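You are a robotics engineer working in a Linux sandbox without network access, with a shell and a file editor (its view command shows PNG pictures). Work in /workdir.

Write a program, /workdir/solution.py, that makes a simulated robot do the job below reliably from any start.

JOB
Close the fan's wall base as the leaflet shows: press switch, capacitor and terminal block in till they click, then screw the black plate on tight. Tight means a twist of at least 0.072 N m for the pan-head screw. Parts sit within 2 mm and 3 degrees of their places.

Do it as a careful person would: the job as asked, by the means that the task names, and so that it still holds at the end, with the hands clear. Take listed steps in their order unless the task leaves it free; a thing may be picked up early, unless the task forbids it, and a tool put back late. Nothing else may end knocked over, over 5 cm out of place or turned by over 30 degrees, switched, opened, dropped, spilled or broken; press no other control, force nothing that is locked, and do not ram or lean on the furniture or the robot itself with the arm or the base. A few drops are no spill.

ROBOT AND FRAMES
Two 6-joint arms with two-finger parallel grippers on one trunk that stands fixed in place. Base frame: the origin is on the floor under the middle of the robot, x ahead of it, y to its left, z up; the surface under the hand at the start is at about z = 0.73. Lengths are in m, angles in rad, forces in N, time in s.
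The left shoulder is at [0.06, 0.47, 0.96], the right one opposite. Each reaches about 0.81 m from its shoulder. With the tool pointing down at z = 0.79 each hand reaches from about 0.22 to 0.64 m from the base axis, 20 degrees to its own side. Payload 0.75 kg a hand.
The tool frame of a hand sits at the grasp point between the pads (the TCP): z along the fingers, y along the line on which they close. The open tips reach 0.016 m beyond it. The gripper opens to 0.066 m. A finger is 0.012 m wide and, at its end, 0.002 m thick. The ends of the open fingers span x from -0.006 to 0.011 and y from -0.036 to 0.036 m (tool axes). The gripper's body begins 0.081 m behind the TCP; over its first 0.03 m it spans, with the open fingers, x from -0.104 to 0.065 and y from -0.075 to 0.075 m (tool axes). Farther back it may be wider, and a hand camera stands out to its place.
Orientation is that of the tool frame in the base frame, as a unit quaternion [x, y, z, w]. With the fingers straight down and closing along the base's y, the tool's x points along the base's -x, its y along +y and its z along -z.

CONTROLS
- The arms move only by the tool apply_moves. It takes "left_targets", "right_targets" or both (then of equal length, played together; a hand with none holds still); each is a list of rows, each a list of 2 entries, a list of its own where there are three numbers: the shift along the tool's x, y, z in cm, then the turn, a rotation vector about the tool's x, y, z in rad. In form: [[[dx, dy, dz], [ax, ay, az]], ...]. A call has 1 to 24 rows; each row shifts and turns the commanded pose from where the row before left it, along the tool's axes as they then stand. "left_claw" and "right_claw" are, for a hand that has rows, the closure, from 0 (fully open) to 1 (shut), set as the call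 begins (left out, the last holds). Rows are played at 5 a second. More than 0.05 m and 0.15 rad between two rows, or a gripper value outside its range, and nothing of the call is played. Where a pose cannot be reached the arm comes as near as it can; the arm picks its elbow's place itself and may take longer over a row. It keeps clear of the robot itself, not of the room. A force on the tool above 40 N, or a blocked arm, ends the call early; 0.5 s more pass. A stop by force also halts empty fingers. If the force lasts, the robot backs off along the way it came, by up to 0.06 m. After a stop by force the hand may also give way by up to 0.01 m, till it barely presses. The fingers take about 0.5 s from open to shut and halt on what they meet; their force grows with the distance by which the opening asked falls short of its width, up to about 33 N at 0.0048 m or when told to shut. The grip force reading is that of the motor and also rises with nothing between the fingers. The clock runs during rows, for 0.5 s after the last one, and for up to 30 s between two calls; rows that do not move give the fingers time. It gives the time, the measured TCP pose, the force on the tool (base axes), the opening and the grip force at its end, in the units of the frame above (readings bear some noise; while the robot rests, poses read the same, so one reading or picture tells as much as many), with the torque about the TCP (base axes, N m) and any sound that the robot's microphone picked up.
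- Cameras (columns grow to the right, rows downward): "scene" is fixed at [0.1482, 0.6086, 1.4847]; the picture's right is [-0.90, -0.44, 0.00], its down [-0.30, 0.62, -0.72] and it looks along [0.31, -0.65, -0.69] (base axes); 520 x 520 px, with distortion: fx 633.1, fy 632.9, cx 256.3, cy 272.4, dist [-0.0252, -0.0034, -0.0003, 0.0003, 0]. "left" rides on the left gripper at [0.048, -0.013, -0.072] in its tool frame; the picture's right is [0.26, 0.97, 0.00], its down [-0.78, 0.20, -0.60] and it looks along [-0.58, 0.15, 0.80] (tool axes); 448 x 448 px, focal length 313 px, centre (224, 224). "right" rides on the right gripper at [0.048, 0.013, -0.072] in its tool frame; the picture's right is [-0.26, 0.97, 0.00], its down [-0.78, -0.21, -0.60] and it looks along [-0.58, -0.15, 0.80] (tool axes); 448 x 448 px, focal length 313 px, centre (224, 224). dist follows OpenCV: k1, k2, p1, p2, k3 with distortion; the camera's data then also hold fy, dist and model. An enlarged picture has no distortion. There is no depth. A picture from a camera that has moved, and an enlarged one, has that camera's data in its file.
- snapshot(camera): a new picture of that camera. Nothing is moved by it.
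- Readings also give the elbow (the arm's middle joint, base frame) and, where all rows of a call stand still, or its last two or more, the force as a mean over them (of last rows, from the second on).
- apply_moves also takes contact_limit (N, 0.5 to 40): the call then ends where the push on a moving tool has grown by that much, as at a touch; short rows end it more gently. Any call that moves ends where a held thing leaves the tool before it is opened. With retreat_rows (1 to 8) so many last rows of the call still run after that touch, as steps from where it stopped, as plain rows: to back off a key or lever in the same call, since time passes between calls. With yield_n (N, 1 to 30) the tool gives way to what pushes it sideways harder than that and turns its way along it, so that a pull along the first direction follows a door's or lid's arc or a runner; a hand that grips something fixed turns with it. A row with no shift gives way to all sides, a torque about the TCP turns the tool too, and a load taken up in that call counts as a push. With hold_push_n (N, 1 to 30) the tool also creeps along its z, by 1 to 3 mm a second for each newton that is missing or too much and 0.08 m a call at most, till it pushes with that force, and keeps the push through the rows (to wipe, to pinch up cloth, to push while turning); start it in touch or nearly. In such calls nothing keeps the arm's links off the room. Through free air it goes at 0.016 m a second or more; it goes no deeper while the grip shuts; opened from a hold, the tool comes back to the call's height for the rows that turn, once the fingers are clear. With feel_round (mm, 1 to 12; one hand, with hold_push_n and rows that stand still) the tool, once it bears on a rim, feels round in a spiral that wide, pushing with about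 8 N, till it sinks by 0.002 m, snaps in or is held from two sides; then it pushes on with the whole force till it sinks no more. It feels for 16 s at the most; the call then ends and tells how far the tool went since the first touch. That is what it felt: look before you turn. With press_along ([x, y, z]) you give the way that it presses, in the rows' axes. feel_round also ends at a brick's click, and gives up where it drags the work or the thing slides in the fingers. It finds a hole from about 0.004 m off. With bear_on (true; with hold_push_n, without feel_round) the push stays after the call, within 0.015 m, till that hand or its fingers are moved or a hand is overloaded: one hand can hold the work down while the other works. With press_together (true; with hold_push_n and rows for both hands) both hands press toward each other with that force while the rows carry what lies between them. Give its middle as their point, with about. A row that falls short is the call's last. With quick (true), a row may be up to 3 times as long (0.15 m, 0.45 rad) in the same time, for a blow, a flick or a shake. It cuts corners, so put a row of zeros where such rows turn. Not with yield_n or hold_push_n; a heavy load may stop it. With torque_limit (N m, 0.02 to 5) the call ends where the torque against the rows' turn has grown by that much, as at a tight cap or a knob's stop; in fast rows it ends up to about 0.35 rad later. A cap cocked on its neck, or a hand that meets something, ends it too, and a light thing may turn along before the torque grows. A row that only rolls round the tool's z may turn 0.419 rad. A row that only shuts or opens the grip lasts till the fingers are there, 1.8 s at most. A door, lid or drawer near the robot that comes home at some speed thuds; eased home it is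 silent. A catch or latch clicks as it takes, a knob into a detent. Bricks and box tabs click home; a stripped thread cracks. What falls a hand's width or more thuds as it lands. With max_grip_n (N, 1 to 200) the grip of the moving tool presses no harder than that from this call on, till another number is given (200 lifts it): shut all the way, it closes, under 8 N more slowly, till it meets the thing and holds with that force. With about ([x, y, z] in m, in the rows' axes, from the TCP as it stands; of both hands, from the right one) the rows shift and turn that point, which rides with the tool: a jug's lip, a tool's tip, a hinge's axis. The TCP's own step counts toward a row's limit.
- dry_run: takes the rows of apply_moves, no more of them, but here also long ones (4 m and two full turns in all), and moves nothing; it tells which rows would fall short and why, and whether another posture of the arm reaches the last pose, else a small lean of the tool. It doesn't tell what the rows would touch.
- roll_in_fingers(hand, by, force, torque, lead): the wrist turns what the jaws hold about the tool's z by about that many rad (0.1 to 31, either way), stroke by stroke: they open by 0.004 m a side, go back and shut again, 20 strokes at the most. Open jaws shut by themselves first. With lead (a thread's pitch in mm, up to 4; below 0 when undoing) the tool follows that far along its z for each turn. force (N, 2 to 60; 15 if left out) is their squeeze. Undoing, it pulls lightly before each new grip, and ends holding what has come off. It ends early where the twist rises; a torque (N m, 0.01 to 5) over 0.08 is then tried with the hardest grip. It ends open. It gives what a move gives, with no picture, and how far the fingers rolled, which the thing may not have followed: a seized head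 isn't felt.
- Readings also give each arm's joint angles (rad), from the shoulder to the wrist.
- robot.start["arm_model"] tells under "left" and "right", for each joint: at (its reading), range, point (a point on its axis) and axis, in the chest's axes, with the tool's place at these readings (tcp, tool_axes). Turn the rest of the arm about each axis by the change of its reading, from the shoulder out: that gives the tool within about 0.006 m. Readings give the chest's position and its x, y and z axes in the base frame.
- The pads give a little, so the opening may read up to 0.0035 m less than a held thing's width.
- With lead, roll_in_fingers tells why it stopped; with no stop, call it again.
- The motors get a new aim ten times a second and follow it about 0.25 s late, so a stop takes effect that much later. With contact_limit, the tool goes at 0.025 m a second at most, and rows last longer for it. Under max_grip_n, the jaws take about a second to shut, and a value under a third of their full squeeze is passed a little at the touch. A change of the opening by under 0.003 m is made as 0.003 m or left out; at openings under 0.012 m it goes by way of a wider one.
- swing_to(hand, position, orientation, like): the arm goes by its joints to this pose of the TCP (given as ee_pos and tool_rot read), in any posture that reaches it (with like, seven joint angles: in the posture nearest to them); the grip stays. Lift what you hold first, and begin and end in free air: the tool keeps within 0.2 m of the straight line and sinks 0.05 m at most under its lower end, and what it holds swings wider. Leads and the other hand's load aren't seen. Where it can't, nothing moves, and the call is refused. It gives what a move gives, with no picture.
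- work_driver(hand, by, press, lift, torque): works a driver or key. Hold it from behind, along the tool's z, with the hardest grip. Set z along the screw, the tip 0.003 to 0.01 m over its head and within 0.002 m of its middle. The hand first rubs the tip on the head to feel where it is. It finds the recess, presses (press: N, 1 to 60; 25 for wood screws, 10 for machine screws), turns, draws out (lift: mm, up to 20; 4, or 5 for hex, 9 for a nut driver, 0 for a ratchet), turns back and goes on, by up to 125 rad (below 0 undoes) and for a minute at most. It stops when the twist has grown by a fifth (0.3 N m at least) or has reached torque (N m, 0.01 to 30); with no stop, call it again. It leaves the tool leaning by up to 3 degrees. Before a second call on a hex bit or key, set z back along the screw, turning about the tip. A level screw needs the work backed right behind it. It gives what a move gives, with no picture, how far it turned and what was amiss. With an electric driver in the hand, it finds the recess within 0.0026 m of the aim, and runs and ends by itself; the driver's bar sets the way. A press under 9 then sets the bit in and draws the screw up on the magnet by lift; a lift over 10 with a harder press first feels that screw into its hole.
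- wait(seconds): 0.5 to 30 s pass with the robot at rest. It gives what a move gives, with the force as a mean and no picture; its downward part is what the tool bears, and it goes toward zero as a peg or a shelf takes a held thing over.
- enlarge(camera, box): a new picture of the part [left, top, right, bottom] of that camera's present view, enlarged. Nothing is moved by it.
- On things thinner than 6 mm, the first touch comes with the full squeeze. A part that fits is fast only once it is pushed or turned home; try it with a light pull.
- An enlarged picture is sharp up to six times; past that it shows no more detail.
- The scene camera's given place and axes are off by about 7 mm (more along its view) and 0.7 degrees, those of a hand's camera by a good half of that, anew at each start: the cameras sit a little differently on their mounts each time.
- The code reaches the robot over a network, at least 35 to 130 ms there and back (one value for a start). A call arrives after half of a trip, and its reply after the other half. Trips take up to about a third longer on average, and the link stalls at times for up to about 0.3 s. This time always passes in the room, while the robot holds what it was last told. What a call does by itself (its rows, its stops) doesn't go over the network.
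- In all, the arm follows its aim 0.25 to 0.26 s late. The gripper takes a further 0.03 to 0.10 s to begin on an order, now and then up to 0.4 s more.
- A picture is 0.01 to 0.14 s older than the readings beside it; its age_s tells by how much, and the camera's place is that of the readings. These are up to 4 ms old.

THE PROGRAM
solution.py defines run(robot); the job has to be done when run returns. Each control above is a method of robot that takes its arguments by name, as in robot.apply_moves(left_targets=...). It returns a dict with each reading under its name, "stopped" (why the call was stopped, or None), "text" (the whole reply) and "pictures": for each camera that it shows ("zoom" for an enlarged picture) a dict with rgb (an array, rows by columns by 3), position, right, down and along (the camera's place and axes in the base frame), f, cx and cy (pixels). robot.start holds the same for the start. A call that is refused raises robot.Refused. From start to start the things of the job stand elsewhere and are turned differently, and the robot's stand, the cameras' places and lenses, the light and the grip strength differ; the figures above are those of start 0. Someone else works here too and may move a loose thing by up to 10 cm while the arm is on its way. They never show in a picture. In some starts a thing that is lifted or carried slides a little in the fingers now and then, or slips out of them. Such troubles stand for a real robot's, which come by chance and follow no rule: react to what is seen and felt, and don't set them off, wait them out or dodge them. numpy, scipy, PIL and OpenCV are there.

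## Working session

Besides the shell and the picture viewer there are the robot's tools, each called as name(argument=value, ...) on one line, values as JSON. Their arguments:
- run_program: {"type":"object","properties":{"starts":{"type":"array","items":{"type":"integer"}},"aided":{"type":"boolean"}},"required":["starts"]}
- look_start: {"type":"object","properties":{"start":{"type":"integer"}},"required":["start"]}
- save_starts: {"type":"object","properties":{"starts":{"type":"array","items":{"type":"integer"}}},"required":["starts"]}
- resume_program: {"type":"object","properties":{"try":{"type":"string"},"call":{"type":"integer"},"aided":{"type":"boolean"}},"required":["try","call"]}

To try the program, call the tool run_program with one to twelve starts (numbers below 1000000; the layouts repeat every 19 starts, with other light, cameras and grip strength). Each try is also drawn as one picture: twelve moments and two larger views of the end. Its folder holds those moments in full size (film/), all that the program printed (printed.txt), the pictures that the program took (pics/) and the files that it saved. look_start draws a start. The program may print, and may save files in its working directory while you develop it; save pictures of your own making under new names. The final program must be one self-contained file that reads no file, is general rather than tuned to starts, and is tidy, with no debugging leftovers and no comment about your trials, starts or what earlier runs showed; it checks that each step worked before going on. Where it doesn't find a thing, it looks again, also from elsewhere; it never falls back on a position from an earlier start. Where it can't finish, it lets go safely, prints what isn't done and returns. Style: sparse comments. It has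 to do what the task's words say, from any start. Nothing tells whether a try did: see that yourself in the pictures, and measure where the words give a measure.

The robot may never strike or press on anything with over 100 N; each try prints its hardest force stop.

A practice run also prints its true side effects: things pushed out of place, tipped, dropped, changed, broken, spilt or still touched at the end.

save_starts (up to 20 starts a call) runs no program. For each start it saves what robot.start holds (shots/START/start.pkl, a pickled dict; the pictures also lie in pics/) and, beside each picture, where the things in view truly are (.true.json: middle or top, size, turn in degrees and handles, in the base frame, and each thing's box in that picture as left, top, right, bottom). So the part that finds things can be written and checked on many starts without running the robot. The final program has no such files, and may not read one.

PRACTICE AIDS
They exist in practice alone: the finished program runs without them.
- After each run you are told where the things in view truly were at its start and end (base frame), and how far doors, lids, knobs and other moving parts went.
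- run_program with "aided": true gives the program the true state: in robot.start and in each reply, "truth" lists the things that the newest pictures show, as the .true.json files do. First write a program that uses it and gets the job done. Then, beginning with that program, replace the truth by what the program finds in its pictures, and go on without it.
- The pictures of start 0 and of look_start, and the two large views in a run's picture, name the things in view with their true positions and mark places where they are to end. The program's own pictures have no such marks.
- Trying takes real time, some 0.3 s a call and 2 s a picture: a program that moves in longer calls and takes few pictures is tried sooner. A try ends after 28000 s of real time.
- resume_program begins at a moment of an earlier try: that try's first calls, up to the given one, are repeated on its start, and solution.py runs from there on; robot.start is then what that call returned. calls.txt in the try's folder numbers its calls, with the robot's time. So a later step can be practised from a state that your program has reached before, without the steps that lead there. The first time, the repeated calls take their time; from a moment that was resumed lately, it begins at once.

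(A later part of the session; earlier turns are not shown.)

```bash
cd /workdir; cat lib/j_job.py lib/h_hand.py
```

```text
# The job

WORKPLACE = np.array([0.40, 0.04])
NEAREST = 0.205


class Job:
    def __init__(self, robot):
        self.robot, self.bench = robot, Bench(robot)
        self.rig, self.hand, self.plate = self.bench.rig, Hand(self.bench), Plate(self.bench)
        self.screws, self.begun = Screws(self.bench, self.hand), set()

    def get_ready(self):
        """Calibrate both hands' cameras and both arms on the housing."""
        rig, bench = self.rig, self.bench
        for arm in rig.arms:
            rig.swing(arm, arm.joints(parking(arm)))
        bench.chart()
        for arm in (rig.right, rig.left):
            picture, s = self.robot.start["pictures"][arm.side], arm.sign
            for side in (Z, (-0.5, 0, 1), (0, -0.5 * s, 1)):
                if arm.lens_found or rig.find_lens(arm, picture):
                    break
                rig.look(arm, carry(rig.housing, Z * 0.05), 0.25, side=side)
                picture = self.robot.snapshot(camera=arm.side)["pictures"][arm.side]
            looks = ((0.36, Z, None), (0.27, Z, s * 1.57), (0.24, (-0.5, 0, 1), 0), (0.24, (0, -0.5 * s, 1), -s * 1.57),
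                     (0.22, (-0.5, -0.5 * s, 1), 3.14), (0.2, Z, None))
            if sum(bench.view_housing(arm, distance, side=side, roll=roll) for distance, side, roll in looks) < 4:
                raise Trouble(f"the {arm.side} camera does not find the housing")
            rig.park(arm)
        bench.home = rig.board

    def drag(self, grips, gap, stops):
        """Slide the board by one of these grips on the housing, so that the housing passes through the stops."""
        rig, arm = self.rig, self.rig.right
        places = [rig.housing] + stops
        joints = np.array([arm.solve(place @ grips) for place in places])
        slack = np.min([arm.slack(moved(place @ grips, Z * rise)) for place in places for rise in (0, 0.05)], 0)
        ease = np.minimum(slack, 0.2) + 0.2 * grips[:, 2, 2] ** 2
        room = np.minimum(rig.world.room(places[0] @ grips, gap), rig.world.rooms(places[-1] @ grips, gap)[1])
        ease[(slack < 0.02) | (room < MM) | ~(abs(np.diff(joints, axis=0)).max((0, 2)) < 1.5)] = -1
        if ease.max() < 0:
            raise Trouble("the housing cannot be gripped")
        grip = grips[ease.argmax()]
        log("drag", ease.max(), np.arccos(np.clip(-grip[2, 2], -1, 1)) / DEG)  # dbg
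        rig.travel(arm, moved(rig.housing @ grip, Z * 0.05), gap=gap, rest=1)
        if not self.bench.glance(arm):
            raise Trouble("the housing is not where it was")
        before = rig.housing
        rig.glide(arm, moved(before @ grip, Z * 0.035))
        rig.glide(arm, before @ grip, pace=8 * MM)
        rig.jaws(arm, 0.0)
        hold = inv(before) @ arm.pose()
        log("gap", arm.gap)  # dbg
        try:
            for place in stops:
                goal = moved(place @ hold, -Z * MM)
                rig.glide(arm, goal, pace=7 * MM, free=False)
                log("  short", twist(inv(place) @ arm.pose() @ inv(hold)) * 1000)  # dbg
                for _ in range(4):
                    miss = (goal - arm.pose())[:3, 3] * (1, 1, 0)
                    step = unit(miss) * min(norm(miss), 0.009)
                    if norm(miss) < 6 * MM or arm.slack(moved(arm.chain(arm.command)[2], step)) < 0.02:
                        break
                    reply = rig.shift(arm, step, 3, free=False)
                    log("  then", twist(inv(place) @ arm.pose() @ inv(hold)) * 1000, reply["right_contact_force"])  # dbg
            rig.lean_on(arm, 0 * Z)
        finally:
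            place = arm.pose() @ inv(hold)
            rig.places += np.r_[place[:2, 3], yaw_of(place)] - rig.places[HOUSING]
            rig.unsettle(5 * MM, 0.08, MM)
            if self.bench.plate is not None:
                self.bench.plate = rig.housing @ inv(before) @ self.bench.plate
            self.bench.chart()
        rig.jaws(arm, gap)
        rig.rise(arm)
        self.bench.find_housing(arm, 2)

    def bring_near(self):
        """Slide the board to where both arms reach the housing from above."""
        rig = self.rig
        self.plate.locate()
        for _ in range(3):
            x, y = rig.housing[:2, 3]
            least = NEAREST + x - carry(self.bench.plate, LID[0])[:, 0].min()
            goal = flat_frame(max(WORKPLACE[0], least), WORKPLACE[1])
            off = twist(inv(goal) @ rig.housing)
            log("off workplace", off * 1000)  # dbg
            if norm(off[:2]) < 0.022 and abs(off[5]) < 8 * DEG:
                rig.park(rig.right)
                return self.bench.find_housing(rig.left, 2)
            stops = [flat_frame(max(WORKPLACE[0] - 0.025, least), y), flat_frame(goal[0, 3], y)] * int(abs(off[1]) > 0.04)
            self.drag(grips_across((-54.8, -15, 34), 9.5 * DEG), 0.022, stops + [goal])
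        raise Trouble("the board does not slide to its place")

    def put_back(self):
        """Slide the board back to where it was, a little short so as not to touch what stands behind it."""
        rig, home = self.rig, moved(self.bench.home, -X * 0.012)
        rig.park(rig.left)
        self.bench.find_housing(rig.right)
        for _ in range(4):
            ends = np.outer((-0.3, 0.3), Y)
            log("off home", (carry(rig.housing, ends) - carry(home, ends)) * 1000)  # dbg
            if norm(carry(rig.housing, ends) - carry(home, ends)).max() < 0.022:
                return
            stops = [flat_frame(min(rig.housing[0, 3], home[0, 3]), home[1, 3], yaw_of(home)), home]
            self.drag(np.vstack([grips_across((0, 10, 65), across) for across in (0, np.pi / 2)]), WIDEST, stops)
        raise Trouble("the board does not slide back")

    def set_in(self, kind):
        """Put a part into its seat."""
        rig, hand, arm = self.rig, self.hand, self.rig.left
        goal = hand.fetch(kind, lambda: [moved(rig.housing @ kind.seat @ spin, Z * 3 * MM) for spin in kind.spins])
        seat, rise = inv(rig.housing) @ goal, 13 * MM - kind.corners[:, 2].min() - kind.half[2]
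        for _ in range(3):
            rig.travel(arm, moved(rig.housing @ seat, Z * 0.05) @ inv(hand.hold), rest=2)
            self.bench.glance(arm)
            goal = rig.housing @ seat
            hand.bring(goal, rise)
            rig.glide(arm, moved(goal, Z * (rise - 3 * MM)) @ inv(hand.hold))
            foot = carry(hand.hold, -Z * kind.half[2])
            for height in np.arange(rise - 4 * MM, 3 * MM, -5 * MM):
                rig.settle(arm, carry(goal, Z * (height - kind.half[2])), foot, 0.8 * MM, 3)
                log("down", carry(inv(rig.housing), carry(arm.pose(), foot)) * 1000)  # dbg
            start = arm.q
            rig.lean_on(arm, np.outer((4, 8, 12), -Z), foot, start)
            for sideways, highest in ((2.5, 4), (4, 4.5), (None, 6.8)):
                log("lean", carry(inv(rig.housing), carry(arm.pose(), foot)) * 1000)  # dbg
                if carry(arm.pose(), foot)[2] < TABLE + (SEAT_FLOOR + highest) * MM:
                    rig.lean_on(arm, -Z * 0.5, foot)
                    return hand.let_go()
                if sideways:
                    rig.wiggle(arm, 11, foot, start, sideways)
            rig.rise(arm, 0.03, 5 * MM)
        raise Trouble(f"the {kind.name} does not go into its seat")

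    def press_home(self, kind):
        """Press on a part with the shut fingers, harder and harder, till it clicks."""
        rig, arm = self.rig, self.rig.left
        top = carry(rig.housing @ kind.seat, Z * kind.corners[:, 2].max())
        tools = np.array([frame(top, leaning(toward, lean, roll)) @ frame(-TIP) for toward in np.arange(0, 360, 15) * DEG
                          for lean in np.arange(0, 36, 5) * DEG for roll in (0, np.pi)])
        slack = np.minimum(arm.slack(tools), arm.slack(moved(tools, Z * 0.03)))
        tool = tools[np.argmax(np.minimum(slack, 0.3) - 0.5 * np.arccos(-tools[:, 2, 2]))]
        rig.travel(arm, moved(tool, Z * 0.03), gap=0.0)
        rig.glide(arm, moved(tool, Z * 0.012), pace=8 * MM)
        rig.lower(arm, top + Z * 6 * MM)
        start = arm.joints(moved(arm.pose(), -Z * 5 * MM))
        for force in range(4, 52, 4):
            reply = rig.lean_on(arm, -Z * force, start=start, rows=2)
            height = (carry(arm.pose(), TIP) - top)[2]
            log("press", force, (carry(arm.pose(), TIP) - top) * 1000, reply["left_contact_force"])  # dbg
            if rig.clicked or force > 12 and abs(height) > 6 * MM:
                break
        rig.lean_on(arm, -Z * 0.5)
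        rig.rise(arm)

    def fit_part(self, kind):
        self.rig.clicked = False
        thing = self.set_in(kind)
        try:
            if not self.rig.clicked:
                self.press_home(kind)
        finally:
            if self.rig.clicked:
                self.bench.fitted.append(Thing(kind, kind.seat))
            else:
                self.bench.loose.insert(0, thing)
            self.bench.chart()
        if not self.rig.clicked:
            raise Trouble(f"the {kind.name} does not click home")

    def fasten(self, boss):
        """Put a screw in and tighten it, going on from where an earlier attempt got to."""
        again = boss in self.begun
        self.begun.add(boss)
        if not (again and self.screws.is_in(boss)):
            if again and boss == BOSSES[0] and not self.plate.lies_in():
                self.plate.lay_on()
            self.screws.insert(boss)
        self.screws.tighten(boss)

    def regroup(self):
        """After a mishap: free both hands and bring them clear."""
        rig = self.rig
        for handler in (self.plate, self.hand):
            arm = handler.arm
            try:
                handler.get_free()
            except Trouble:
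                handler.forget()
            if arm.squeezing:
                rig.jaws(arm, arm.gap + OPENING)
            if arm.pose()[2, 3] < TABLE + 0.12:
                rig.rise(arm)
            rig.reset(arm)
            self.bench.chart()
            rig.park(arm)

    def steps(self):
        """The steps of the job: a name, what to do, and the hand that looks at the housing before another attempt."""
        rig, bench = self.rig, self.bench
        yield "calibrating", self.get_ready, None
        yield "bringing the board near", self.bring_near, rig.right
        yield "finding the parts", lambda: bench.survey(lambda looks: looks >= 6 and all(map(bench.first, PARTS))), rig.left
        for kind in PARTS:
            yield f"pressing in the {kind.name}", lambda: bench.has_fitted(kind) or self.fit_part(kind), rig.left
        yield "laying the plate on", self.plate.lay_on, None
        for i, boss in enumerate(BOSSES):
            yield f"fastening screw {i + 1}", lambda: self.fasten(boss), rig.left
        yield "putting the board back", self.put_back, None

    def attempt(self, name, step, looker):
        """Do a step, starting it anew after a mishap. Tells whether it worked."""
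        for again in range(8):
            try:
                if again:
                    self.regroup()
                    if looker:
                        self.bench.find_housing(looker)
                step()
                return True
            except (Trouble, self.robot.Refused, ArithmeticError, LookupError, ValueError, cv2.error) as trouble:
                print(f"{name}: {trouble}")
                log("TROUBLE", name, ":", trouble, "call", SPY[0].n, "" if isinstance(trouble, Trouble) else __import__("traceback").format_exc())  # dbg
        return False


def run(robot):
    job = Job(robot)
    steps = job.steps()
    for name, step, looker in steps:
        if not job.attempt(name, step, looker):
            print("Not done:", ", ".join([name] + [later for later, _, _ in steps]))
            break
    job.attempt("clearing the hands", job.regroup, None)
# Picking up and putting down

OPENING = 9 * MM


class Hand:
    """Handles the small things with the left arm."""

    def __init__(self, bench):
        self.bench, self.rig, self.arm = bench, bench.rig, bench.rig.left
        self.thing = self.hold = None
        self.misses = []

    def ease(self, tools, widths, give, among=True):
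        """How easy these grips are, if the fingers may stay higher by some give: 1 at best, below 0 where one cannot be had."""
        ease = np.full(len(tools), -1.0)
        k = np.nonzero(among & (tools[:, 2, 2] < -0.55))[0]
        slack = np.minimum(self.arm.slack(tools[k]), self.arm.slack(moved(tools[k], Z * 0.045))) - 0.03
        for width in np.unique(widths[k[slack > 0]]):
            chosen = (slack > 0) & (widths[k] == width)
            T = tools[k[chosen]]
            ends, rest = self.rig.world.rooms(T, width + OPENING)
            wider = self.rig.world.above(carry(T, finger_points(width + OPENING + 5 * MM)[0]), False).min(1)
            margins = slack[chosen] / 0.15, (ends + give) / (2.5 * MM - 0.7 * give), (rest - 3 * MM) / (8 * MM)
            least = np.minimum(np.min(margins, 0), 1)
            ease[k[chosen]] = least * np.where(least > 0, (1 - 0.3 * (wider < -give)) * (0.85 - 0.15 * T[:, 2, 2]), 1)
        for miss in self.misses:
            alike = (norm(tools[:, :3, 3] - miss[:3, 3]) < 0.015) & ((tools[:, :3, :3] * miss[:3, :3]).sum((1, 2)) > 2.9)
            ease[alike & (ease > 0)] *= 0.3
        return ease

    def ease_at(self, kind, pose, among=True):
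        """The ease of each of a kind's own grips on a thing at a pose."""
        off_centre = norm(carry(kind.grips, TIP[None] - BITE * Z)[:, 0]) * (kind is not SCREW)
        return self.ease(pose @ kind.grips, kind.widths, kind.give, among) * (1 - off_centre / 0.06)

    def pinch(self, thing):
        """A rough grip from whatever side is free, good enough to move a thing elsewhere; its width and its ease."""
        corners = carry(thing.pose, thing.kind.corners) - thing.place
        height = max(corners[:, 2].max() - 8 * MM, -MM)
        corners, grips = corners[corners[:, 2] > height - 5 * MM], []
        for a, aside in itertools.product(np.arange(0, 180, 10) * DEG, (0, 0.3, -0.3)):
            span = corners @ heading(a)
            spot = heading(a) * (span.max() + span.min()) / 2 + heading(a + np.pi / 2) * aside * thing.kind.reach + Z * height
            grips += [(*grip, 1 - abs(aside)) for grip in grips_round(heading(a), Z, np.ptp(span), [thing.place + spot])]
        tools, widths, centred = (np.array(column) for column in zip(*grips))
        ease = self.ease(tools, widths, thing.kind.give, widths < WIDEST - OPENING)
        k = np.argmax(ease * centred / widths)
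        return inv(thing.pose) @ tools[k], widths[k], ease[k]

    def clearings(self):
        """Some free, level places where a thing can be put down and taken anew."""
        world = self.rig.world
        spots = np.array([(x, y, 0) for x in np.arange(0.3, 0.62, 0.02) for y in np.arange(0.12, 0.44, 0.02)])
        rings = spots[:, None] + np.vstack([drum(r, (0,), n=20) for r in (0, 8, 17, 27)])
        levels = world.level(rings, world.wide)
        spots[:, 2] = levels[:, 0]
        board = carry(inv(self.rig.board), spots) / MM
        safe = np.where(spots[:, 2] > TABLE + MM, board[:, 1] < 370, spots[:, 1] < self.bench.home[1, 3] + 0.5)
        spots = spots[(np.ptp(world.level(rings), axis=1) < MM) & (levels.max(1) < spots[:, 2] + MM) & (spots[:, 2] < TABLE + 0.012) & safe]
        crowd = np.maximum(0, world.level(spots[:, None] + np.vstack([drum(r, (0,)) for r in (45, 70, 110)]), world.wide) - spots[:, 2:])
        chosen = []
        for spot in spots[np.argsort(crowd.mean(1) + 0.03 * norm(spots - (0.45, 0.25, TABLE)))]:
            if len(chosen) < 3 and all(norm(spot - other) > 0.07 for other in chosen):
                chosen.append(spot)
        return chosen

    def plan(self, thing, goals, content):
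        """The thing's pose, a grip on it, where to put it on the way to a goal (None for the goal itself), and how easy that is."""
        kind = thing.kind
        poses = [thing.pose @ spin for spin in (kind.spins if kind is SCREW and abs(thing.pose[2, 2]) > 0.9 else kind.spins[:1])]
        eases = np.array([self.ease_at(kind, pose) for pose in poses])
        here, spin = eases.max(0), eases.argmax(0)
        last = np.max([self.ease_at(kind, goal, kind.fitting) for goal in goals], 0)
        options = [(np.minimum(here, last), None)]
        if options[0][0].max() < content:
            stages = []
            for spot, (release, rest), yaw in itertools.product(self.clearings(), kind.rests, np.arange(0, 360, 20) * DEG):
                put, lying = (moved(turn(Z * yaw) @ T, spot - Z * carry(T, kind.corners)[:, 2].min()) for T in (release, rest))
                stages += [(put @ s, lying @ s) for s in (kind.spins if kind is not SCREW else kind.spins[:1])]
            takes = [self.ease_at(kind, lying, last > 0) for _, lying in stages]
            onward = np.array([np.minimum(take, last).max() for take in takes])
            for (put, _), value in zip(stages, onward):
                if value > 0:
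                    options.append((0.5 * np.minimum(np.minimum(here, self.ease_at(kind, put, here > 0)), value), put))
            if max(value.max() for value, _ in options) <= 0:
                options += [(0.2 * np.minimum(here, self.ease_at(kind, put, here > 0)), put) for put, _ in stages]
        values, put = max(options, key=lambda option: option[0].max())
        k = values.argmax()
        log("plan", kind.name, "direct %.2f chosen %.2f here %.2f last %.2f" % (options[0][0].max(), values[k], here.max(), last.max()),  # dbg
            "lean %.0f" % (np.arccos(np.clip(-(poses[spin[k]] @ kind.grips[k])[2, 2], -1, 1)) / DEG), None if put is None else twist(put))  # dbg
        return poses[spin[k]], k, put, values[k]

    def pick(self, thing, pose, grip, width, rough=False):
        rig, arm, kind = self.rig, self.arm, thing.kind
        rig.travel(arm, moved(pose @ grip, Z * 0.045), gap=width + OPENING)
        rig.glide(arm, moved(pose @ grip, Z * (kind.reach + 0.006)), pace=10 * MM, rest=1)
        shot = Shot(self.rig, arm)
        spread = spread_along(pose, np.eye(4), (2 * MM, 2 * MM, 0.8 * MM, 0.01, 0.01, 0.03))
        seen, _, share = kind.refine([shot.zoom(pose[:3, 3], 1.5 * kind.size)], pose, spread, 4 * MM)
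        keep(rig, shot, "pregrasp", kind=kind.name, pose=seen)  # dbg
        log("pregrasp", (seen - pose)[:3, 3] * 1000, "share %.2f" % share)  # dbg
        if share < 0.35:
            raise Trouble(f"the {kind.name} is not where it was")
        tool = moved(pose @ grip, (seen - pose)[:3, 3] * (1, 1, 0))
        tool = moved(tool, Z * np.clip(0.3 * MM - rig.world.rooms(tool[None], width + OPENING)[0][0], 0, kind.give + MM))
        self.misses.append(tool)
        if rig.lower(arm, carry(tool, TIP)) > (1.7 if kind is SCREW else 3) * MM:
            raise Trouble(f"the fingers do not get round the {kind.name}")
        rig.jaws(arm, 0.0)
        log("grip %.1f of %.1f" % (arm.gap / MM, width / MM), (carry(arm.pose(), TIP) - carry(tool, TIP)) * 1000)  # dbg
        if not (3 * MM if rough else width - 4 * MM) < arm.gap < width + 3 * MM:
            raise Trouble(f"the fingers did not close on the {kind.name}")
        self.thing, self.hold = thing, inv(arm.pose()) @ moved(pose, (seen - pose)[:3, 3])
        self.hold[1, 3] = inv(grip)[1, 3]
        self.bench.loose.remove(thing)
        self.bench.chart()
        rig.rise(arm)
        arm.held = carry(self.hold, kind.corners)
        if not rough:
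            self.check_hold()
            self.misses.pop()

    def check_hold(self):
        """Measure how the thing sits in the fingers."""
        arm, kind = self.arm, self.thing.kind
        shot = Shot(self.rig, arm)
        pose = shot.tool @ self.hold
        view = shot.zoom(pose[:3, 3], 1.3 * kind.size)
        spread = spread_along(pose, shot.tool, (2 * MM, 0.4 * MM, 2 * MM, 0.03, 0.1, 0.04))
        seen, _, share = kind.refine([view], pose, spread, 4 * MM)
        if share < 0.6:
            log("hold doubtful %.2f" % share)  # dbg
            seen, share = max((seen, share), kind.search_in_fingers([view], pose, shot.tool, spread), key=lambda result: result[1])
        keep(self.rig, shot, "hold", kind=kind.name, pose=seen)  # dbg
        log("hold", twist(inv(shot.tool) @ seen @ inv(self.hold))[3:] / DEG, ((inv(shot.tool) @ seen) - self.hold)[:3, 3] * 1000, "share %.2f gap %.1f" % (share, arm.gap / MM))  # dbg
        if share < 0.35 or arm.gap < 3 * MM:
            raise Trouble(f"the {kind.name} has slipped")
        self.hold = inv(shot.tool) @ seen
        arm.held = carry(self.hold, kind.corners)

    def bring(self, pose, rise):
        """Carry the thing to some height over a pose, and look at it there."""
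        self.rig.travel(self.arm, moved(pose, Z * max(rise + 0.015, 0.045)) @ inv(self.hold))
        self.rig.glide(self.arm, moved(pose, Z * rise) @ inv(self.hold), pace=10 * MM, rest=1)
        self.check_hold()
        tool = pose @ inv(self.hold)
        ends, rest = self.rig.world.rooms(tool[None], self.arm.gap)
        log("bring slack %.2f ends %.1f rest %.1f" % (self.arm.slack(tool), ends[0] / MM, rest[0] / MM))  # dbg
        if self.arm.slack(tool) < 0 or ends[0] < -4 * MM or rest[0] < -2 * MM:
            raise Trouble(f"the {self.thing.kind.name} has shifted in the fingers")

    def let_go(self):
        rig, arm = self.rig, self.arm
        pose = arm.pose() @ self.hold
        rig.jaws(arm, arm.gap + OPENING)
        thing, self.thing, arm.held = self.thing, None, None
        thing.pose = pose
        rig.rise(arm, pace=8 * MM)
        return thing

    def put_down(self, pose):
        self.bring(pose, 0.012)
        self.rig.glide(self.arm, moved(pose, Z * 0.008) @ inv(self.hold))
        self.rig.lower(self.arm, pose[:3, 3], self.hold[:3, 3], 1.5 * MM)
        self.bench.loose.insert(0, self.let_go())
        self.bench.chart()

    def lay_aside(self):
        """Lay the thing down on a clearing, however it sits in the fingers."""
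        rig, arm, tools, turns = self.rig, self.arm, [], []
        solid = np.vstack([carry(self.hold, self.thing.kind.corners), finger_points(arm.gap)[0], BODY])
        for spot, yaw in itertools.product(self.clearings(), np.arange(-180, 180, 15) * DEG):
            tool = turn(Z * yaw) @ arm.pose()
            tools.append(moved(tool, spot + Z * MM - np.r_[carry(tool, TIP)[:2], carry(tool, solid)[:, 2].min()]))
            turns.append(abs(yaw))
        tools = np.reshape(tools, (-1, 4, 4))
        margins = arm.slack(tools) / 0.2, arm.slack(moved(tools, Z * 0.045)) / 0.2, rig.world.room(tools, arm.gap + OPENING) / (5 * MM) + 1
        ease = np.minimum(np.min(margins, 0), 1) * (1 - 0.05 * np.array(turns))
        if arm.gap < 3 * MM or ease.max(initial=0) <= 0:
            raise Trouble(f"the {self.thing.kind.name} cannot be laid down")
        rig.travel(arm, moved(tools[ease.argmax()], Z * 0.045))
        rig.glide(arm, tools[ease.argmax()], pace=6 * MM, free=False)
        self.bench.loose.insert(0, self.let_go())
        self.bench.chart()

    def get_free(self):
        """After a mishap: lay down what is still held, or note where it was lost."""
        if self.thing is not None:
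            self.bench.lost = carry(self.arm.pose(), TIP)
            self.rig.rise(self.arm)
            self.lay_aside()

    def forget(self):
        self.thing = self.arm.held = None

    def fetch(self, kind, goals):
        """Take up a thing of a kind in a grip that lets it be fitted at one of the goals."""
        for content in (0.5, 0.15, 0.15, 0.02, 0.02, 0.02):
            thing = self.bench.find(kind)
            pose, k, put, ease = self.plan(thing, goals(), content)
            grip, width, rough_ease = self.pinch(thing) if ease < min(content, 0.1) else (None, None, 0)
            log("pinch %.2f" % rough_ease, width) if grip is not None else None  # dbg
            if rough_ease > max(3 * ease, 0):
                self.pick(thing, thing.pose, grip, width, rough=True)
                self.lay_aside()
            elif ease <= 0:
                self.bench.loose.append(self.bench.loose.pop(self.bench.loose.index(thing)))
                raise Trouble(f"the {kind.name} cannot be gripped where it lies")
            else:
                self.pick(thing, pose, kind.grips[k], kind.widths[k])
                if put is None:
                    return max(goals(), key=lambda goal: self.ease_at(kind, goal, np.arange(len(kind.grips)) == k)[k])
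                self.put_down(put)
        raise Trouble(f"the {kind.name} cannot be turned upright")
```

```bash
cd /workdir; cat lib/b_arm.py lib/i_plate.py lib/z_dev.py; cat tmp/dv.py tmp/full.py tmp/x20.py
```

```text
# The arms

LOW = np.array([-3.054, -1.815, 0.42, -3.054, 0.25, -3.054])
HIGH = np.array([3.054, 1.2217, 3.1067, 3.054, 2.199, 3.054])
STIFFNESS = np.array([200, 360, 330, 105, 100, 25.0])
SAG = np.array([0, 2.8, 3.0, 9.5, 9.8, 18]) * 1e-3
STICTION = np.array([5.3, 7, 9, 2.5, 2.2, 4.5]) * 1e-3
CREEP = np.array([0.04, 0.025, 0.06, 0.1, 0.06, 0.025])
UPPER_ARM, FOREARM, HAND = np.array([0.05955, 0, 0.3]), 0.3, 0.1997
MOUNTS = {"left": (0.0483, -0.0128, -0.0729, -0.5440, -0.4187, 1.2639),
          "right": (0.0483, 0.0128, -0.0726, -0.4487, -0.5825, 1.7595)}
WIDEST = 0.066
LIMB_POINTS = 9
TIP = np.array([3.7, 0, 15.4]) * MM
DOWN = np.diag([-1.0, 1, -1])


def leaning(toward, lean, roll=0.0):
    """Tool axes: pointing down, leaning toward a heading, rolled about the fingers."""
    return rot(Z * toward) @ rot(-Y * lean) @ DOWN @ rot(Z * roll)


class Arm:
    """Kinematics and servo model of one arm. Its joint vectors are the motors' readings."""

    def __init__(self, side, start):
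        self.side = side
        self.sign = -1.0 if side == "left" else 1.0
        self.shoulder = np.array(start["chest position"]) + (0.06, -0.47 * self.sign, 0)
        self.mount = from_twist(np.array(MOUNTS[side]))
        self.errors = np.r_[np.zeros(13), 0.2 * self.sign, 0, -3.3 * self.sign, -0.8, 0, 0] * 1e-3
        self.white, self.f = np.ones(3, np.float32), start["pictures"][side]["f"]
        self.drift, self.lead = np.zeros(6), np.zeros(6)
        self.held, self.squeezing, self.lens_found = None, False, False
        self.q = self.reading(start)
        self.command = self.q.copy()
        self.read(start)

    def chain(self, q):
        """Joint axes, points on them and the tool's pose."""
        R, p = np.eye(3), self.shoulder
        axes, points = [], []
        links = (0 * Z, UPPER_ARM, FOREARM * Z, 0 * Z, 0 * Z, HAND * Z)
        for a, axis, link in zip(q, (self.sign * Z, Y, Y, self.sign * Z, Y, self.sign * Z), links):
            axes.append(R @ axis)
            points.append(p)
            R = R @ rot(axis * a)
            p = p + R @ link
        return np.array(axes), np.array(points), frame(p, R)

    def jacobian(self, q, point=(0, 0, 0)):
        axes, points, T = self.chain(q)
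        return np.c_[np.cross(axes, carry(T, point) - points), axes].T

    def weight(self, q):
        """Gravity's torque on each joint."""
        axes, p, T = self.chain(q)
        mass = np.array([0, 0.79, 0.32, 0.41, 0.115, 0.6])
        centres = np.array([p[0], p[1] + 0.68 * (p[2] - p[1]), p[2] + 0.35 * (p[3] - p[2]), p[2] + 0.84 * (p[3] - p[2]),
                            p[3] + 0.047 * T[:3, 2], carry(T, (-0.022, 0, -0.09))])
        moment = np.cumsum((mass[:, None] * centres)[::-1], 0)[::-1] - np.cumsum(mass[::-1])[::-1, None] * p
        return -9.81 * (moment[:, 1] * axes[:, 0] - moment[:, 0] * axes[:, 1])

    def solve(self, T):
        """True joint angles for one or many poses, NaN beyond reach."""
        R = T[..., :3, :3]
        w = T[..., :3, 3] - HAND * R[..., 2] - self.shoulder - self.errors[18] * Z
        a, b, crank = norm(UPPER_ARM), FOREARM, np.arctan2(UPPER_ARM[0], UPPER_ARM[2])
        cosine = ((w ** 2).sum(-1) - a * a - b * b) / (2 * a * b)
        bend = np.arccos(np.where(abs(cosine) <= 1, cosine, np.nan))
        pan = np.arctan2(w[..., 1], w[..., 0])
        rise = np.arctan2(norm(w[..., :2]), w[..., 2]) - np.arctan2(b * np.sin(bend), a + b * np.cos(bend))
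        pitch = rise + bend
        along = np.stack([np.cos(pan) * np.sin(pitch), np.sin(pan) * np.sin(pitch), np.cos(pitch)], -1)
        across = np.stack([-np.sin(pan), np.cos(pan), 0 * pan], -1)
        M = np.stack([np.cross(across, along), across, along], -2) @ R
        return np.stack([self.sign * pan, rise - crank, bend + crank, self.sign * np.arctan2(M[..., 1, 2], M[..., 0, 2]),
                         np.arccos(np.clip(M[..., 2, 2], -1, 1)), self.sign * np.arctan2(M[..., 2, 1], -M[..., 2, 0])], -1)

    def slack(self, T):
        """How far the poses lie from the nearest joint limit; negative beyond reach."""
        q = self.solve(T) - self.errors[:6]
        return np.nan_to_num(np.minimum(q - LOW, HIGH - q).min(-1), nan=-1.0)

    def joints(self, T):
        if self.slack(T) < 0:
            raise Trouble(f"a place is beyond the {self.side} arm's reach")
        q = self.solve(T)
        return q - self.errors[:6] - self.errors[6:12] * self.weight(q - self.errors[:6])

    def pose(self, q=None, errors=None):
        """Where the tool truly is at these readings."""
        q = self.q if q is None else q
        e = self.errors if errors is None else errors
        return moved(self.chain(q + e[:6] + e[6:12] * self.weight(q))[2], e[18] * Z)

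    def limbs(self, q):
        """Points along the middle of the forearm and the wrist."""
        _, p, T = self.chain(q + self.errors[:6])
        return np.vstack([np.linspace(p[2], p[3], LIMB_POINTS - 2), p[3] + np.outer([0.04, 0.08], T[:3, 2])])

    def lens(self, errors=None):
        return moved(from_twist((self.errors if errors is None else errors)[12:18]) @ moved(self.mount, -TIP), TIP)

    def reading(self, reply):
        """The coarse joint readings, sharpened with the tool's reading."""
        q = np.delete(reply[self.side + "_joint angles"], 2)
        T = self.chain(q)[2]
        turn = (Rotation.from_quat(reply[self.side + "_tool_rot"]) * Rotation.from_matrix(T[:3, :3].T)).as_rotvec()
        weights = np.repeat([8, 0.5], 3)
        miss = np.r_[reply[self.side + "_ee_pos"] - T[:3, 3], turn] * weights
        J = self.jacobian(q) * weights[:, None]
        return q + np.linalg.solve(J.T @ J + np.eye(6), J.T @ miss)

    def read(self, reply):
        q = self.reading(reply)
        self.q, self.lead = q, np.clip(self.lead + self.q - q, -self.band(q), self.band(q))
        self.gap = reply[self.side + "_finger_gap"]

    def band(self, q):
        """How far a command leads each joint before friction lets it move."""
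        return STICTION + np.array([0, 0.9e-3, 0, 0, 0, 0]) * abs(self.weight(q))

    def aim(self, q, way=0):
        """The command under which the joints come to rest at q, each arriving the given way."""
        return q - SAG * self.weight(q) + way * self.band(q) + self.drift

    def bearing(self, q, force, point):
        """The command under which a point of the tool, held up at q, bears on with about a force."""
        give = self.jacobian(q, point)[:3].T @ force / STIFFNESS
        return self.aim(q, np.sign(give) * np.minimum(abs(give) / 0.002, 1)) + give

    def rows_to(self, command):
        """How many rows it takes to get to a command."""
        if np.array_equal(command[:5], self.command[:5]):
            return 1 + int(abs(command[5] - self.command[5]) / 0.4)
        step = twist(inv(self.chain(self.command)[2]) @ self.chain(command)[2])
        return 1 + int(max(norm(step[:3]) / 0.04, norm(step[3:]) / 0.12))

    def shift_for(self, step, point):
        """The plain shift of the command that carries a point of the tool by a small step."""
        slope, J, band = np.linalg.inv(self.jacobian(self.command))[:, :3], self.jacobian(self.q, point), self.band(self.q)
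        best = step
        for pitch in (1.2, 0.4, 0.12):
            shifts = best + pitch * MM * np.array(list(itertools.product(range(-7, 8), repeat=3)))
            lead = self.lead + shifts @ slope.T
            going = (lead - (1 - CREEP) * np.clip(lead, -band, band)) @ J.T
            cost = norm(going[:, :3] - step) + 0.012 * norm(going[:, 3:]) + 0.03 * norm(shifts - step)
            best = shifts[cost.argmin()]
        return best

    def learn(self, share):
        """After a free move: note how far the command has drifted from the servo model."""
        self.drift = np.clip(self.drift + share * (self.command - self.lead - self.aim(self.q)), -0.04, 0.04)
# The plate, which the right arm handles. Its frame is the housing's once it is in place.

PLATE_MIDDLE = Z * PLATE_TOP * MM
LEANS = np.arange(-45, 46, 5) * DEG


def plate_edges(view, T):
    return [("dark", silhouette(view, T, LID, 5 * MM * view.scale(carry(T, PLATE_MIDDLE)))[0]), LID_EDGES[1]]


def far_plate_edges(view, T):
    """The edges of a plate in the housing that the rim does not hide."""
    edge = LID_EDGES[0][1]
    away = (np.cross(Z, edge[:, 3:]) * unit(carry(inv(T), view.pose[:3, 3]) - edge[:, :3])).sum(1) > 0.15
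    return [("dark", edge[away]), LID_EDGES[1]]


def fit_plate(views, T, sigmas, widest, edges=plate_edges):
    """Fit the plate, whose spread is given about its middle."""
    lever = np.eye(6)
    lever[:3, 3:] = np.cross(PLATE_MIDDLE, np.eye(3)).T
    return fit(edges, views, T, lever @ np.diag(sigmas) ** 2 @ lever.T, np.geomspace(widest, 0.7 * MM, 8))


def grips_across(spot, across):
    """Tool poses with the fingertips at a spot given in mm, closing along a level direction, at many leans."""
    return np.array([frame(np.array(spot) * MM, leaning(across + np.pi / 2, lean, roll)) @ frame(-TIP)
                     for lean in LEANS for roll in (0, np.pi)])


class Plate:
    def __init__(self, bench):
        self.bench, self.rig, self.arm = bench, bench.rig, bench.rig.right
        self.hold = None

    def spot(self, near):
        """Look for the plate about a place."""
        shot = self.rig.look(self.arm, near, 0.3)
        view = shot.whole()
        poses = [flat_frame(*near[:2], yaw, near[2] - PLATE_TOP * MM) for yaw in np.arange(0, 360, 5) * DEG]
        guess, score = match_level(view, LID[:1], "dark", poses, PLATE_TOP * MM, 0.12, 3 * MM)
        fits = [fit_plate([view], guess, (0.005, 0.005, 0.003 * k, 0.03 * k, 0.03 * k, 0.05), (5 + 3 * k) * MM) for k in (1, 5)]
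        pose, _, share = max(fits, key=lambda result: result[2])
        keep(self.rig, shot, "plate", pose=pose)  # dbg
        log("plate spot", twist(pose), "score %.2f share %.2f" % (score, share))  # dbg
        return pose if share > 0.5 else None

    def locate(self):
        rig, bench = self.rig, self.bench
        places = [carry(rig.board, (x, y, 0.012)) for x, y in ((-0.03, -0.28), (-0.1, -0.22), (0.06, -0.3), (-0.08, -0.38))]
        places += [carry(rig.housing, (x, y, z)) for x, y, z in ((0, 0, 0.064), (0, -0.15, 0.04), (-0.12, -0.05, 0.02), (0.12, -0.05, 0.02))]
        if bench.plate is not None:
            middle = carry(bench.plate, PLATE_MIDDLE)
            bench.plate = None
            bench.chart()
            places.insert(0, np.r_[middle[:2], min(middle[2], rig.world.level(middle + drum(55, (0,))).max() + 3 * MM)])
        for place in places:
            pose = self.spot(place)
            if pose is not None:
                views = [rig.look(self.arm, carry(pose, PLATE_MIDDLE), 0.24, side=side).whole() for side in ((-0.5, -0.5, 1), (0.3, 0.6, 1))]
                pose, _, share = fit_plate(views, pose, (0.005, 0.005, 0.008, 0.08, 0.08, 0.03), 6 * MM)
                log("plate", twist(pose) * 1000, "share %.2f" % share)  # dbg
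                if share > 0.55:
                    bench.plate = pose
                    bench.chart()
                    return
        raise Trouble("the plate is nowhere to be seen")

    def grip_for(self, poses):
        """The grip on the hanger that suits these poses of the plate best, and its width."""
        grips = np.vstack([grips_across((0, 10, 65), across) for across in (0, np.pi / 2)])
        widths = np.repeat([0.03, 0.05], len(grips) // 2)
        slack = np.min([self.arm.slack(moved(pose @ grips, Z * rise)) for pose in poses for rise in (0, 0.07)], 0)
        room = np.min([self.rig.world.rooms(pose @ grips, WIDEST)[1] for pose in poses], 0)
        ease = np.where((slack > 0.03) & (room > 4 * MM), np.minimum(slack, 0.2) + 0.2 * grips[:, 2, 2] ** 2 - 2 * widths, -1)
        return (grips[ease.argmax()], widths[ease.argmax()]) if ease.max() > -1 else None

    def check_hold(self):
        shot = Shot(self.rig, self.arm)
        view, expected = shot.whole(), shot.tool @ self.hold
        fits = [fit_plate([view], expected, np.array((MM, 2 * MM, MM, 0.05, 0.015, 0.02)) * k, 5 * MM * k) for k in (1, 3)]
        pose, _, share = fits[int(fits[1][2] > fits[0][2] + 0.1)]
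        keep(self.rig, shot, "platehold", pose=pose)  # dbg
        log("plate hold", twist(inv(expected) @ pose) * 1000, "share %.2f gap %.1f" % (share, self.arm.gap / MM))  # dbg
        if share < 0.5 or self.arm.gap < 0.025:
            raise Trouble("the plate has slipped")
        self.hold = inv(shot.tool) @ pose
        self.arm.held = carry(self.hold, LID[0][::4, :3])

    def pick(self, grip, width):
        rig, arm, bench = self.rig, self.arm, self.bench
        rig.travel(arm, moved(bench.plate @ grip, Z * 0.05), gap=width + 0.015)
        rig.glide(arm, moved(bench.plate @ grip, Z * 0.018), pace=10 * MM, rest=1)
        pose, _, share = fit_plate([Shot(rig, arm).whole()], bench.plate, (2 * MM, 2 * MM, MM, 0.01, 0.01, 0.015), 4 * MM)
        log("plate pregrasp", twist(inv(bench.plate) @ pose) * 1000, share)  # dbg
        if share < 0.5:
            raise Trouble("the plate is not where it was")
        if rig.lower(arm, carry(pose @ grip, TIP), within=1.2 * MM) > 4 * MM:
            raise Trouble("the fingers do not get round the plate's hanger")
        rig.jaws(arm, 0.0)
        if abs(arm.gap - width) > 4.5 * MM:
            raise Trouble("the fingers did not close on the plate's hanger")
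        self.hold, bench.plate = inv(arm.pose()) @ pose, None
        bench.chart()
        rig.rise(arm, 0.07)
        self.check_hold()

    def let_go(self):
        rig, arm = self.rig, self.arm
        self.forget()
        rig.jaws(arm, arm.gap + 0.015)
        rig.rise(arm)

    def put_down(self, yaw):
        """Lay the plate on the free end of the board."""
        rig, arm = self.rig, self.arm
        tool = rig.board @ flat_frame(0, -0.3, yaw, (BOARD_TOP - BOSS_TOP) * MM) @ inv(self.hold)
        rig.travel(arm, moved(tool, Z * 0.04))
        rig.glide(arm, tool, pace=6 * MM, free=False)
        self.let_go()

    def get_free(self):
        """After a mishap: lay the plate down if it is still held, else note where it was lost."""
        if self.hold is None:
            return
        if self.arm.gap > 0.02:
            self.rig.rise(self.arm, 0.03)
            self.put_down(yaw_of(inv(self.rig.board) @ self.arm.pose() @ self.hold))
        self.forget()

    def forget(self):
        if self.hold is not None:
            self.bench.plate, self.hold, self.arm.held = self.arm.pose() @ self.hold, None, None

    def lay_on(self):
        rig, arm, bench = self.rig, self.arm, self.bench
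        rig.park(rig.left)
        if bench.plate is None or norm((inv(rig.housing) @ bench.plate)[:2, 3]) > 0.1:
            bench.find_housing(arm)
        self.locate()
        grip = self.grip_for([bench.plate, rig.housing])
        if grip is None:
            raise Trouble("the plate cannot be gripped where it lies")
        self.pick(*grip)
        rig.travel(arm, moved(rig.housing, Z * 0.04) @ inv(self.hold))
        if not any(self.sink(aside * MM) for aside in (0 * X, 0 * X, Y, X, -X)):
            raise Trouble("the plate does not go in between the rim")
        self.let_go()
        if not self.lies_in():
            raise Trouble("the plate does not lie inside the rim")

    def sink(self, aside):
        """Lower the held plate into the housing. Tells if it went in; if not, it is lifted again."""
        rig, arm = self.rig, self.arm
        self.check_hold()
        goal = rig.housing @ frame(aside)
        for _ in range(5):
            rig.glide(arm, moved(goal, Z * 0.02) @ inv(self.hold))
            rig.glide(arm, moved(goal, Z * 0.012) @ inv(self.hold), pace=4 * MM, rest=1)
            off = twist(inv(goal) @ arm.pose() @ self.hold)
            log("plate hover", off * 1000)  # dbg
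            if abs(off[5]) < 0.005 and norm(off[3:5]) < 0.015:
                break
        middle, seated = carry(self.hold, PLATE_MIDDLE), arm.joints(goal @ inv(self.hold))
        rig.settle(arm, carry(goal, PLATE_MIDDLE + Z * 9 * MM), middle, 0.6 * MM)
        rig.settle(arm, carry(goal, PLATE_MIDDLE + Z * 5.5 * MM), middle, 0.6 * MM, 3, 0.3)
        log("plate low", twist(inv(rig.housing) @ arm.pose() @ self.hold) * 1000)  # dbg
        rig.lean_on(arm, np.outer((2, 5), -Z), middle, seated, 2)
        for sideways, highest in ((2, 1.5), (3.5, 1.8), (None, 3)):
            log("plate lean", twist(inv(rig.housing) @ arm.pose() @ self.hold) * 1000)  # dbg
            if carry(arm.pose(), middle)[2] < TABLE + (PLATE_TOP + highest) * MM:
                rig.lean_on(arm, -Z * 2, middle)
                return True
            if sideways:
                rig.wiggle(arm, 4, middle, seated, sideways)
        rig.rise(arm, 0.035, 5 * MM)
        return False

    def lies_in(self):
        """See from three sides whether the plate lies down inside the rim."""
        rig, bench = self.rig, self.bench
        views, sights = [], []
        rig.unsettle(2 * MM, 0.01, MM)
        for side in ((-1, 0, 1), (0.6, -0.7, 1), (0.4, 0.8, 1)):
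            shot = rig.look(self.arm, carry(rig.housing, PLATE_MIDDLE), 0.24, side=side, avoid=sights)
            views.append(shot.whole())
            sights.append(views[-1].pose[:3, 2])
            rig.register(shot, lambda view, T: CLOSED_EDGES[:1])
            views[-1].pose = inv(rig.housing) @ views[-1].pose
            keep_view(views[-1], "seat", LID_EDGES[0][1][:, :3])  # dbg
        pose, _, share = fit_plate(views, np.eye(4), (2 * MM, 2 * MM, 3 * MM, 0.05, 0.05, 0.02), 4 * MM, far_plate_edges)
        heights = carry(pose, LID_EDGES[0][1][:, :3])[:, 2] / MM - PLATE_TOP
        log("plate seat", twist(pose) * 1000, "share %.2f heights %.1f %.1f" % (share, heights.min(), heights.max()))  # dbg
        bench.closed = share > 0.5 and heights.max() < 4.6
        bench.plate = None if bench.closed else rig.housing @ pose
        bench.chart()
        rig.park(self.arm)
        return bench.closed
import os, pickle, sys, time
np.set_printoptions(suppress=True, linewidth=200, precision=2)
LOGF = [None]
def log(*a):
    print(*[round(float(x), 3) if isinstance(x, (float, np.floating)) else x for x in a], file=LOGF[0] or sys.stdout, flush=True)
def overlay(view, points=(), k=1.5, im=None, col=(255, 0, 0)):
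    if im is None: im = cv2.resize(np.clip(view.rgb, 0, 255).astype(np.uint8), None, fx=k, fy=k, interpolation=cv2.INTER_CUBIC)
    if len(points):
        for u, v in (view.project(points) + .5) * k - .5:
            if 0 <= u < im.shape[1] - 1 and 0 <= v < im.shape[0] - 1: cv2.circle(im, (int(u * 8), int(v * 8)), 9, col, -1, cv2.LINE_AA, 3)
    return im
def sheet(name, ims, cols=4):
    ims = list(ims)
    while len(ims) % cols: ims.append(ims[0] * 0)
    cv2.imwrite(name, np.vstack([np.hstack(ims[i:i + cols]) for i in range(0, len(ims), cols)])[..., ::-1])
KEPT = []; TRUTH = {}
import collections; DBG = collections.deque(maxlen=int(os.environ.get("NDBG", 0)))
def keep(rig, s, tag, **more):
    KEPT.append(dict(tag=tag, side=s.arm.side, q=s.q, gap=s.gap, tool=s.tool, places=rig.places.copy(), mount=s.arm.mount, errors=s.arm.errors,
        views=[dict(rgb=np.clip(v.rgb * s.arm.white + .5, 0, 255).astype(np.uint8), f=v.f, cx=v.centre[0] + .5, cy=v.centre[1] + .5, pose=v.pose) for v in s.views], truth=SPY[0].truth if SPY[0] else None, white=s.arm.white, **more))
SPY = [None]
class Spy:
    """Wraps the robot: counts calls, remembers the truth, logs sounds and stops."""
    def __init__(self, robot):
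        self.robot, self.start, self.Refused, self.n, self.truth, self.time = robot, robot.start, robot.Refused, 0, robot.start.get('truth'), 0; SPY[0] = self
    def __getattr__(self, name):
        def call(**k):
            self.n += 1; r = getattr(self.robot, name)(**k)
            if r.get('truth'): self.truth = r['truth']
            self.time = r.get('time', self.time); self.last = r
            extra = [l for l in r['text'].splitlines() if l.strip() and not l.startswith(('left_', 'right_', 'time', 'chest', 'truth', 'left joints', 'right joints')) and name not in ('snapshot', 'enlarge')]
            extra = [l for l in extra if not l.startswith('stops so far')]
            if extra and VERBOSE[0]: log('  [%d %s t=%.0f]' % (self.n, name, self.time), ' / '.join(extra)[:400])
            return r
        return call
VERBOSE = [True]
def save(job, name):
    import io
    class P(pickle.Pickler):
        def persistent_id(self, o):
            if isinstance(o, Spy): return 'robot'
            if isinstance(o, World): return 'world'
            if isinstance(o, Kind): return o.name
            if isinstance(o, View): return 'view'
            if isinstance(o, type) and o.__name__ in globals() and o is globals()[o.__name__] and o.__module__ not in ('numpy', 'builtins'): return 'class ' + o.__name__
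    f = io.BytesIO(); P(f).dump(job); open(name + '.ck', 'wb').write(f.getvalue()); log('checkpoint', name, 'call', SPY[0].n, 'time', SPY[0].time)
def restore(robot):
    import io, base64
    class U(pickle.Unpickler):
        def persistent_load(self, k):
            if k.startswith('class '): return globals()[k[6:]]
            return {'robot': robot, 'world': None, 'view': None, **{o.name: o for o in globals().values() if isinstance(o, Kind)}}[k]
    job = U(io.BytesIO(base64.b64decode(STATE))).load()
    job.rig.sightings = [(s[0].arm, s[0].q, *s[1:]) if len(s) == 4 else s for s in job.rig.sightings]
    job.rig.stale = False
    for arm in job.rig.arms:
        if not hasattr(arm, 'drift'): arm.drift = np.zeros(6); arm.squeezing = False
    job.bench.refuted = getattr(job.bench, 'refuted', [])
    job.bench.chart(); return job
def keep_view(view, tag, points=(), **more):
    KEPT.append(dict(tag=tag, views=[dict(rgb=np.clip(view.rgb + .5, 0, 255).astype(np.uint8), f=view.f, cx=view.centre[0] + .5, cy=view.centre[1] + .5, pose=view.pose)], points=points, white=1.0, call=SPY[0].n if SPY[0] else 0, **more))
def screw_truth(pose):
    T = [t for t in SPY[0].truth or [] if t['name'] == 'pan-head screw' and norm(np.array(t['centre']) - pose[:3, 3]) < .025]
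    return [(t['centre'][2], t['yaw'], t['tilt']) for t in T]
def near_truth(pose):
    T = [(norm(np.array(t['centre']) - pose[:3, 3]), t) for t in (SPY[0].truth if SPY[0] else None) or [] if any(k in t['name'] for k in ('head screw', 'switch', 'capac', 'terminal'))]
    if not T: return ''
    d, t = min(T, key=lambda a: a[0])
    return '<%s %.0fmm tilt %d>' % (t['name'].split()[-1], d / MM, t['tilt']) if d < .025 else '<nothing>'
IMS=[]
def peek(rig,P,tag,r=0.02,move=None,arm=None,d=(0.17,0.21,0.25,0.3)):
    arm=arm or rig.right
    if move is not None:
        for dist in d:
            try: rig.look(arm,P,dist,side=move); break
            except Trouble: pass
    s=Shot(rig,arm); v=s.zoom(P,r); keep(rig,s,tag)
    im=overlay(v,k=1); im=(255*(im/255.)**.7).astype(np.uint8); cv2.putText(im,tag,(5,20),0,.7,(255,0,0),2); IMS.append(im); return s
def truth(rig,near=None):
    for t in SPY[0].truth or []:
        if 'screw' in str(t.get('name')) and 'driver' not in str(t.get('name')): log('   truth',t)
def run(robot):
    LOGF[0]=open('out.txt','w'); robot=Spy(robot); job=restore(robot) if STATE else Job(robot)
    try: main(robot,job,job.rig)
    except Exception:
        import traceback; log(traceback.format_exc())
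    finally:
        if IMS: sheet('sheet.png',IMS,3 if len(IMS)<10 else 4)
        pickle.dump(KEPT,open('log.pkl','wb')); log('end',robot.n,robot.time)
UNTIL = None
def brief():
    T = SPY[0].truth or []
    return '; '.join('%s %s y%d t%d' % (t['name'].split()[-1], np.round(np.array(t.get('centre', t.get('top', (0, 0, 0)))) * 1000).astype(int).tolist(), t.get('yaw', 0), t.get('tilt', 0)) for t in T if any(k in t['name'] for k in ('head screw', 'switch', 'capac', 'terminal', 'plate', 'housing', 'base')))
def main(robot, job, rig):
    VERBOSE[0] = True
    first = getattr(job, 'step_no', 0)
    for i, (name, step, looker) in enumerate(job.steps()):
        if i < first: continue
        t0 = time.process_time()
        log('=== STEP', i, name, 'call', robot.n, 'time', robot.time)
        ok = job.attempt(name, step, looker)
        log('=== DONE' if ok else '=== FAILED', i, name, 'cpu %.0f' % (time.process_time() - t0), brief())
        if not ok: break
        job.step_no = i + 1
        save(job, 's%02d' % (i + 1))
        pickle.dump(KEPT, open('log%02d.pkl' % i, 'wb')); KEPT.clear()
        if UNTIL is not None and i >= UNTIL: return
    job.attempt("clearing the hands", job.regroup, None)
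    log('twists', job.screws.twists)
def feel(rig, arm, mm, push, rows=6):
    down = arm.chain(arm.command)[2][:3, :3].T @ -Z
    t0 = SPY[0].time
    r = rig.take(rig.robot.apply_moves(**{arm.side + "_targets": [[[0, 0, 0], [0, 0, 0]]] * rows}, hold_push_n=push, feel_round=mm, press_along=down.round(4).tolist()))
    log('   feel took %.1f' % (SPY[0].time - t0), r[arm.side + '_contact_force'])
    return r
def main(robot, job, rig):
    hand, arm, sc = job.hand, rig.left, job.screws
    rig.park(rig.right)
    goal = hand.fetch(SCREW, lambda: [rig.housing @ screw_at(BOSSES[0], 6 * MM) @ spin for spin in SCREW.spins])
    save(job, 'held')
    hole = carry(rig.housing, np.array([*BOSSES[0], PLATE_TOP]) * MM)
    hand.bring(goal, 19 * MM)
    offset = np.zeros(3)
    for d, mm, push in (((0, 0), 3, 5), ((2, 0), 3, 5), ((0, 2), 3, 5), ((-2, -1), 4, 3), ((1, -2), 4, 8)):
        for _ in range(3):
            rig.settle(arm, hole + offset + Z * 11 * MM, carry(hand.hold, Z * SCREW_TIP), 1.5 * MM, 2)
            views, tool, camera = sc.side_views(hole)
            seen, share = SCREW.search_in_fingers(views, moved(tool @ hand.hold, -offset), tool, spread_of(2 * MM, 0.12))
            [keep_view(view, "side", carry(seen, SCREW.corners), pose=seen) for view in views]
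            log("side", (carry(seen, Z * SCREW_TIP) - hole) * 1000, "believed", (carry(tool @ hand.hold, Z * SCREW_TIP) - offset - hole) * 1000, seen[:3, 2], "share %.2f" % share)
            offset = carry(tool @ hand.hold, Z * 5 * MM) - carry(seen, Z * 5 * MM)
            hand.hold = inv(tool) @ moved(seen, offset)
            if angle(seen[:3, 2], Z) < 8 * DEG: break
            upright = frame(goal[:3, 3], rot(np.cross(seen[:3, 2], Z)) @ seen[:3, :3])
            rig.glide(arm, moved(upright, offset + Z * 19 * MM) @ inv(hand.hold), pace=5 * MM, rest=1)
        tip = carry(hand.hold, Z * SCREW_TIP)
        at = lambda: (carry(arm.pose(), tip) - hole - offset) * 1000
        rig.lower(arm, hole + offset + np.r_[d, 1.5] * MM, tip, 0.5 * MM)
        log('TRY', d, mm, push, 'at', at())
        for k in range(2):
            feel(rig, arm, mm, push)
            log('   now', at()); s = Shot(rig, rig.right); im = overlay(s.zoom(hole + Z * .008, .022), k=.8); IMS.append((255*(im/255.)**.7).astype(np.uint8))
            if at()[2] < -5.5: break
        rig.shift(arm, Z * 0.006, 3, free=False); log('   lifted', at())
        rig.shift(arm, Z * 0.02, 6, free=False); log('   lifted', at())
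        rig.reset(arm)
```

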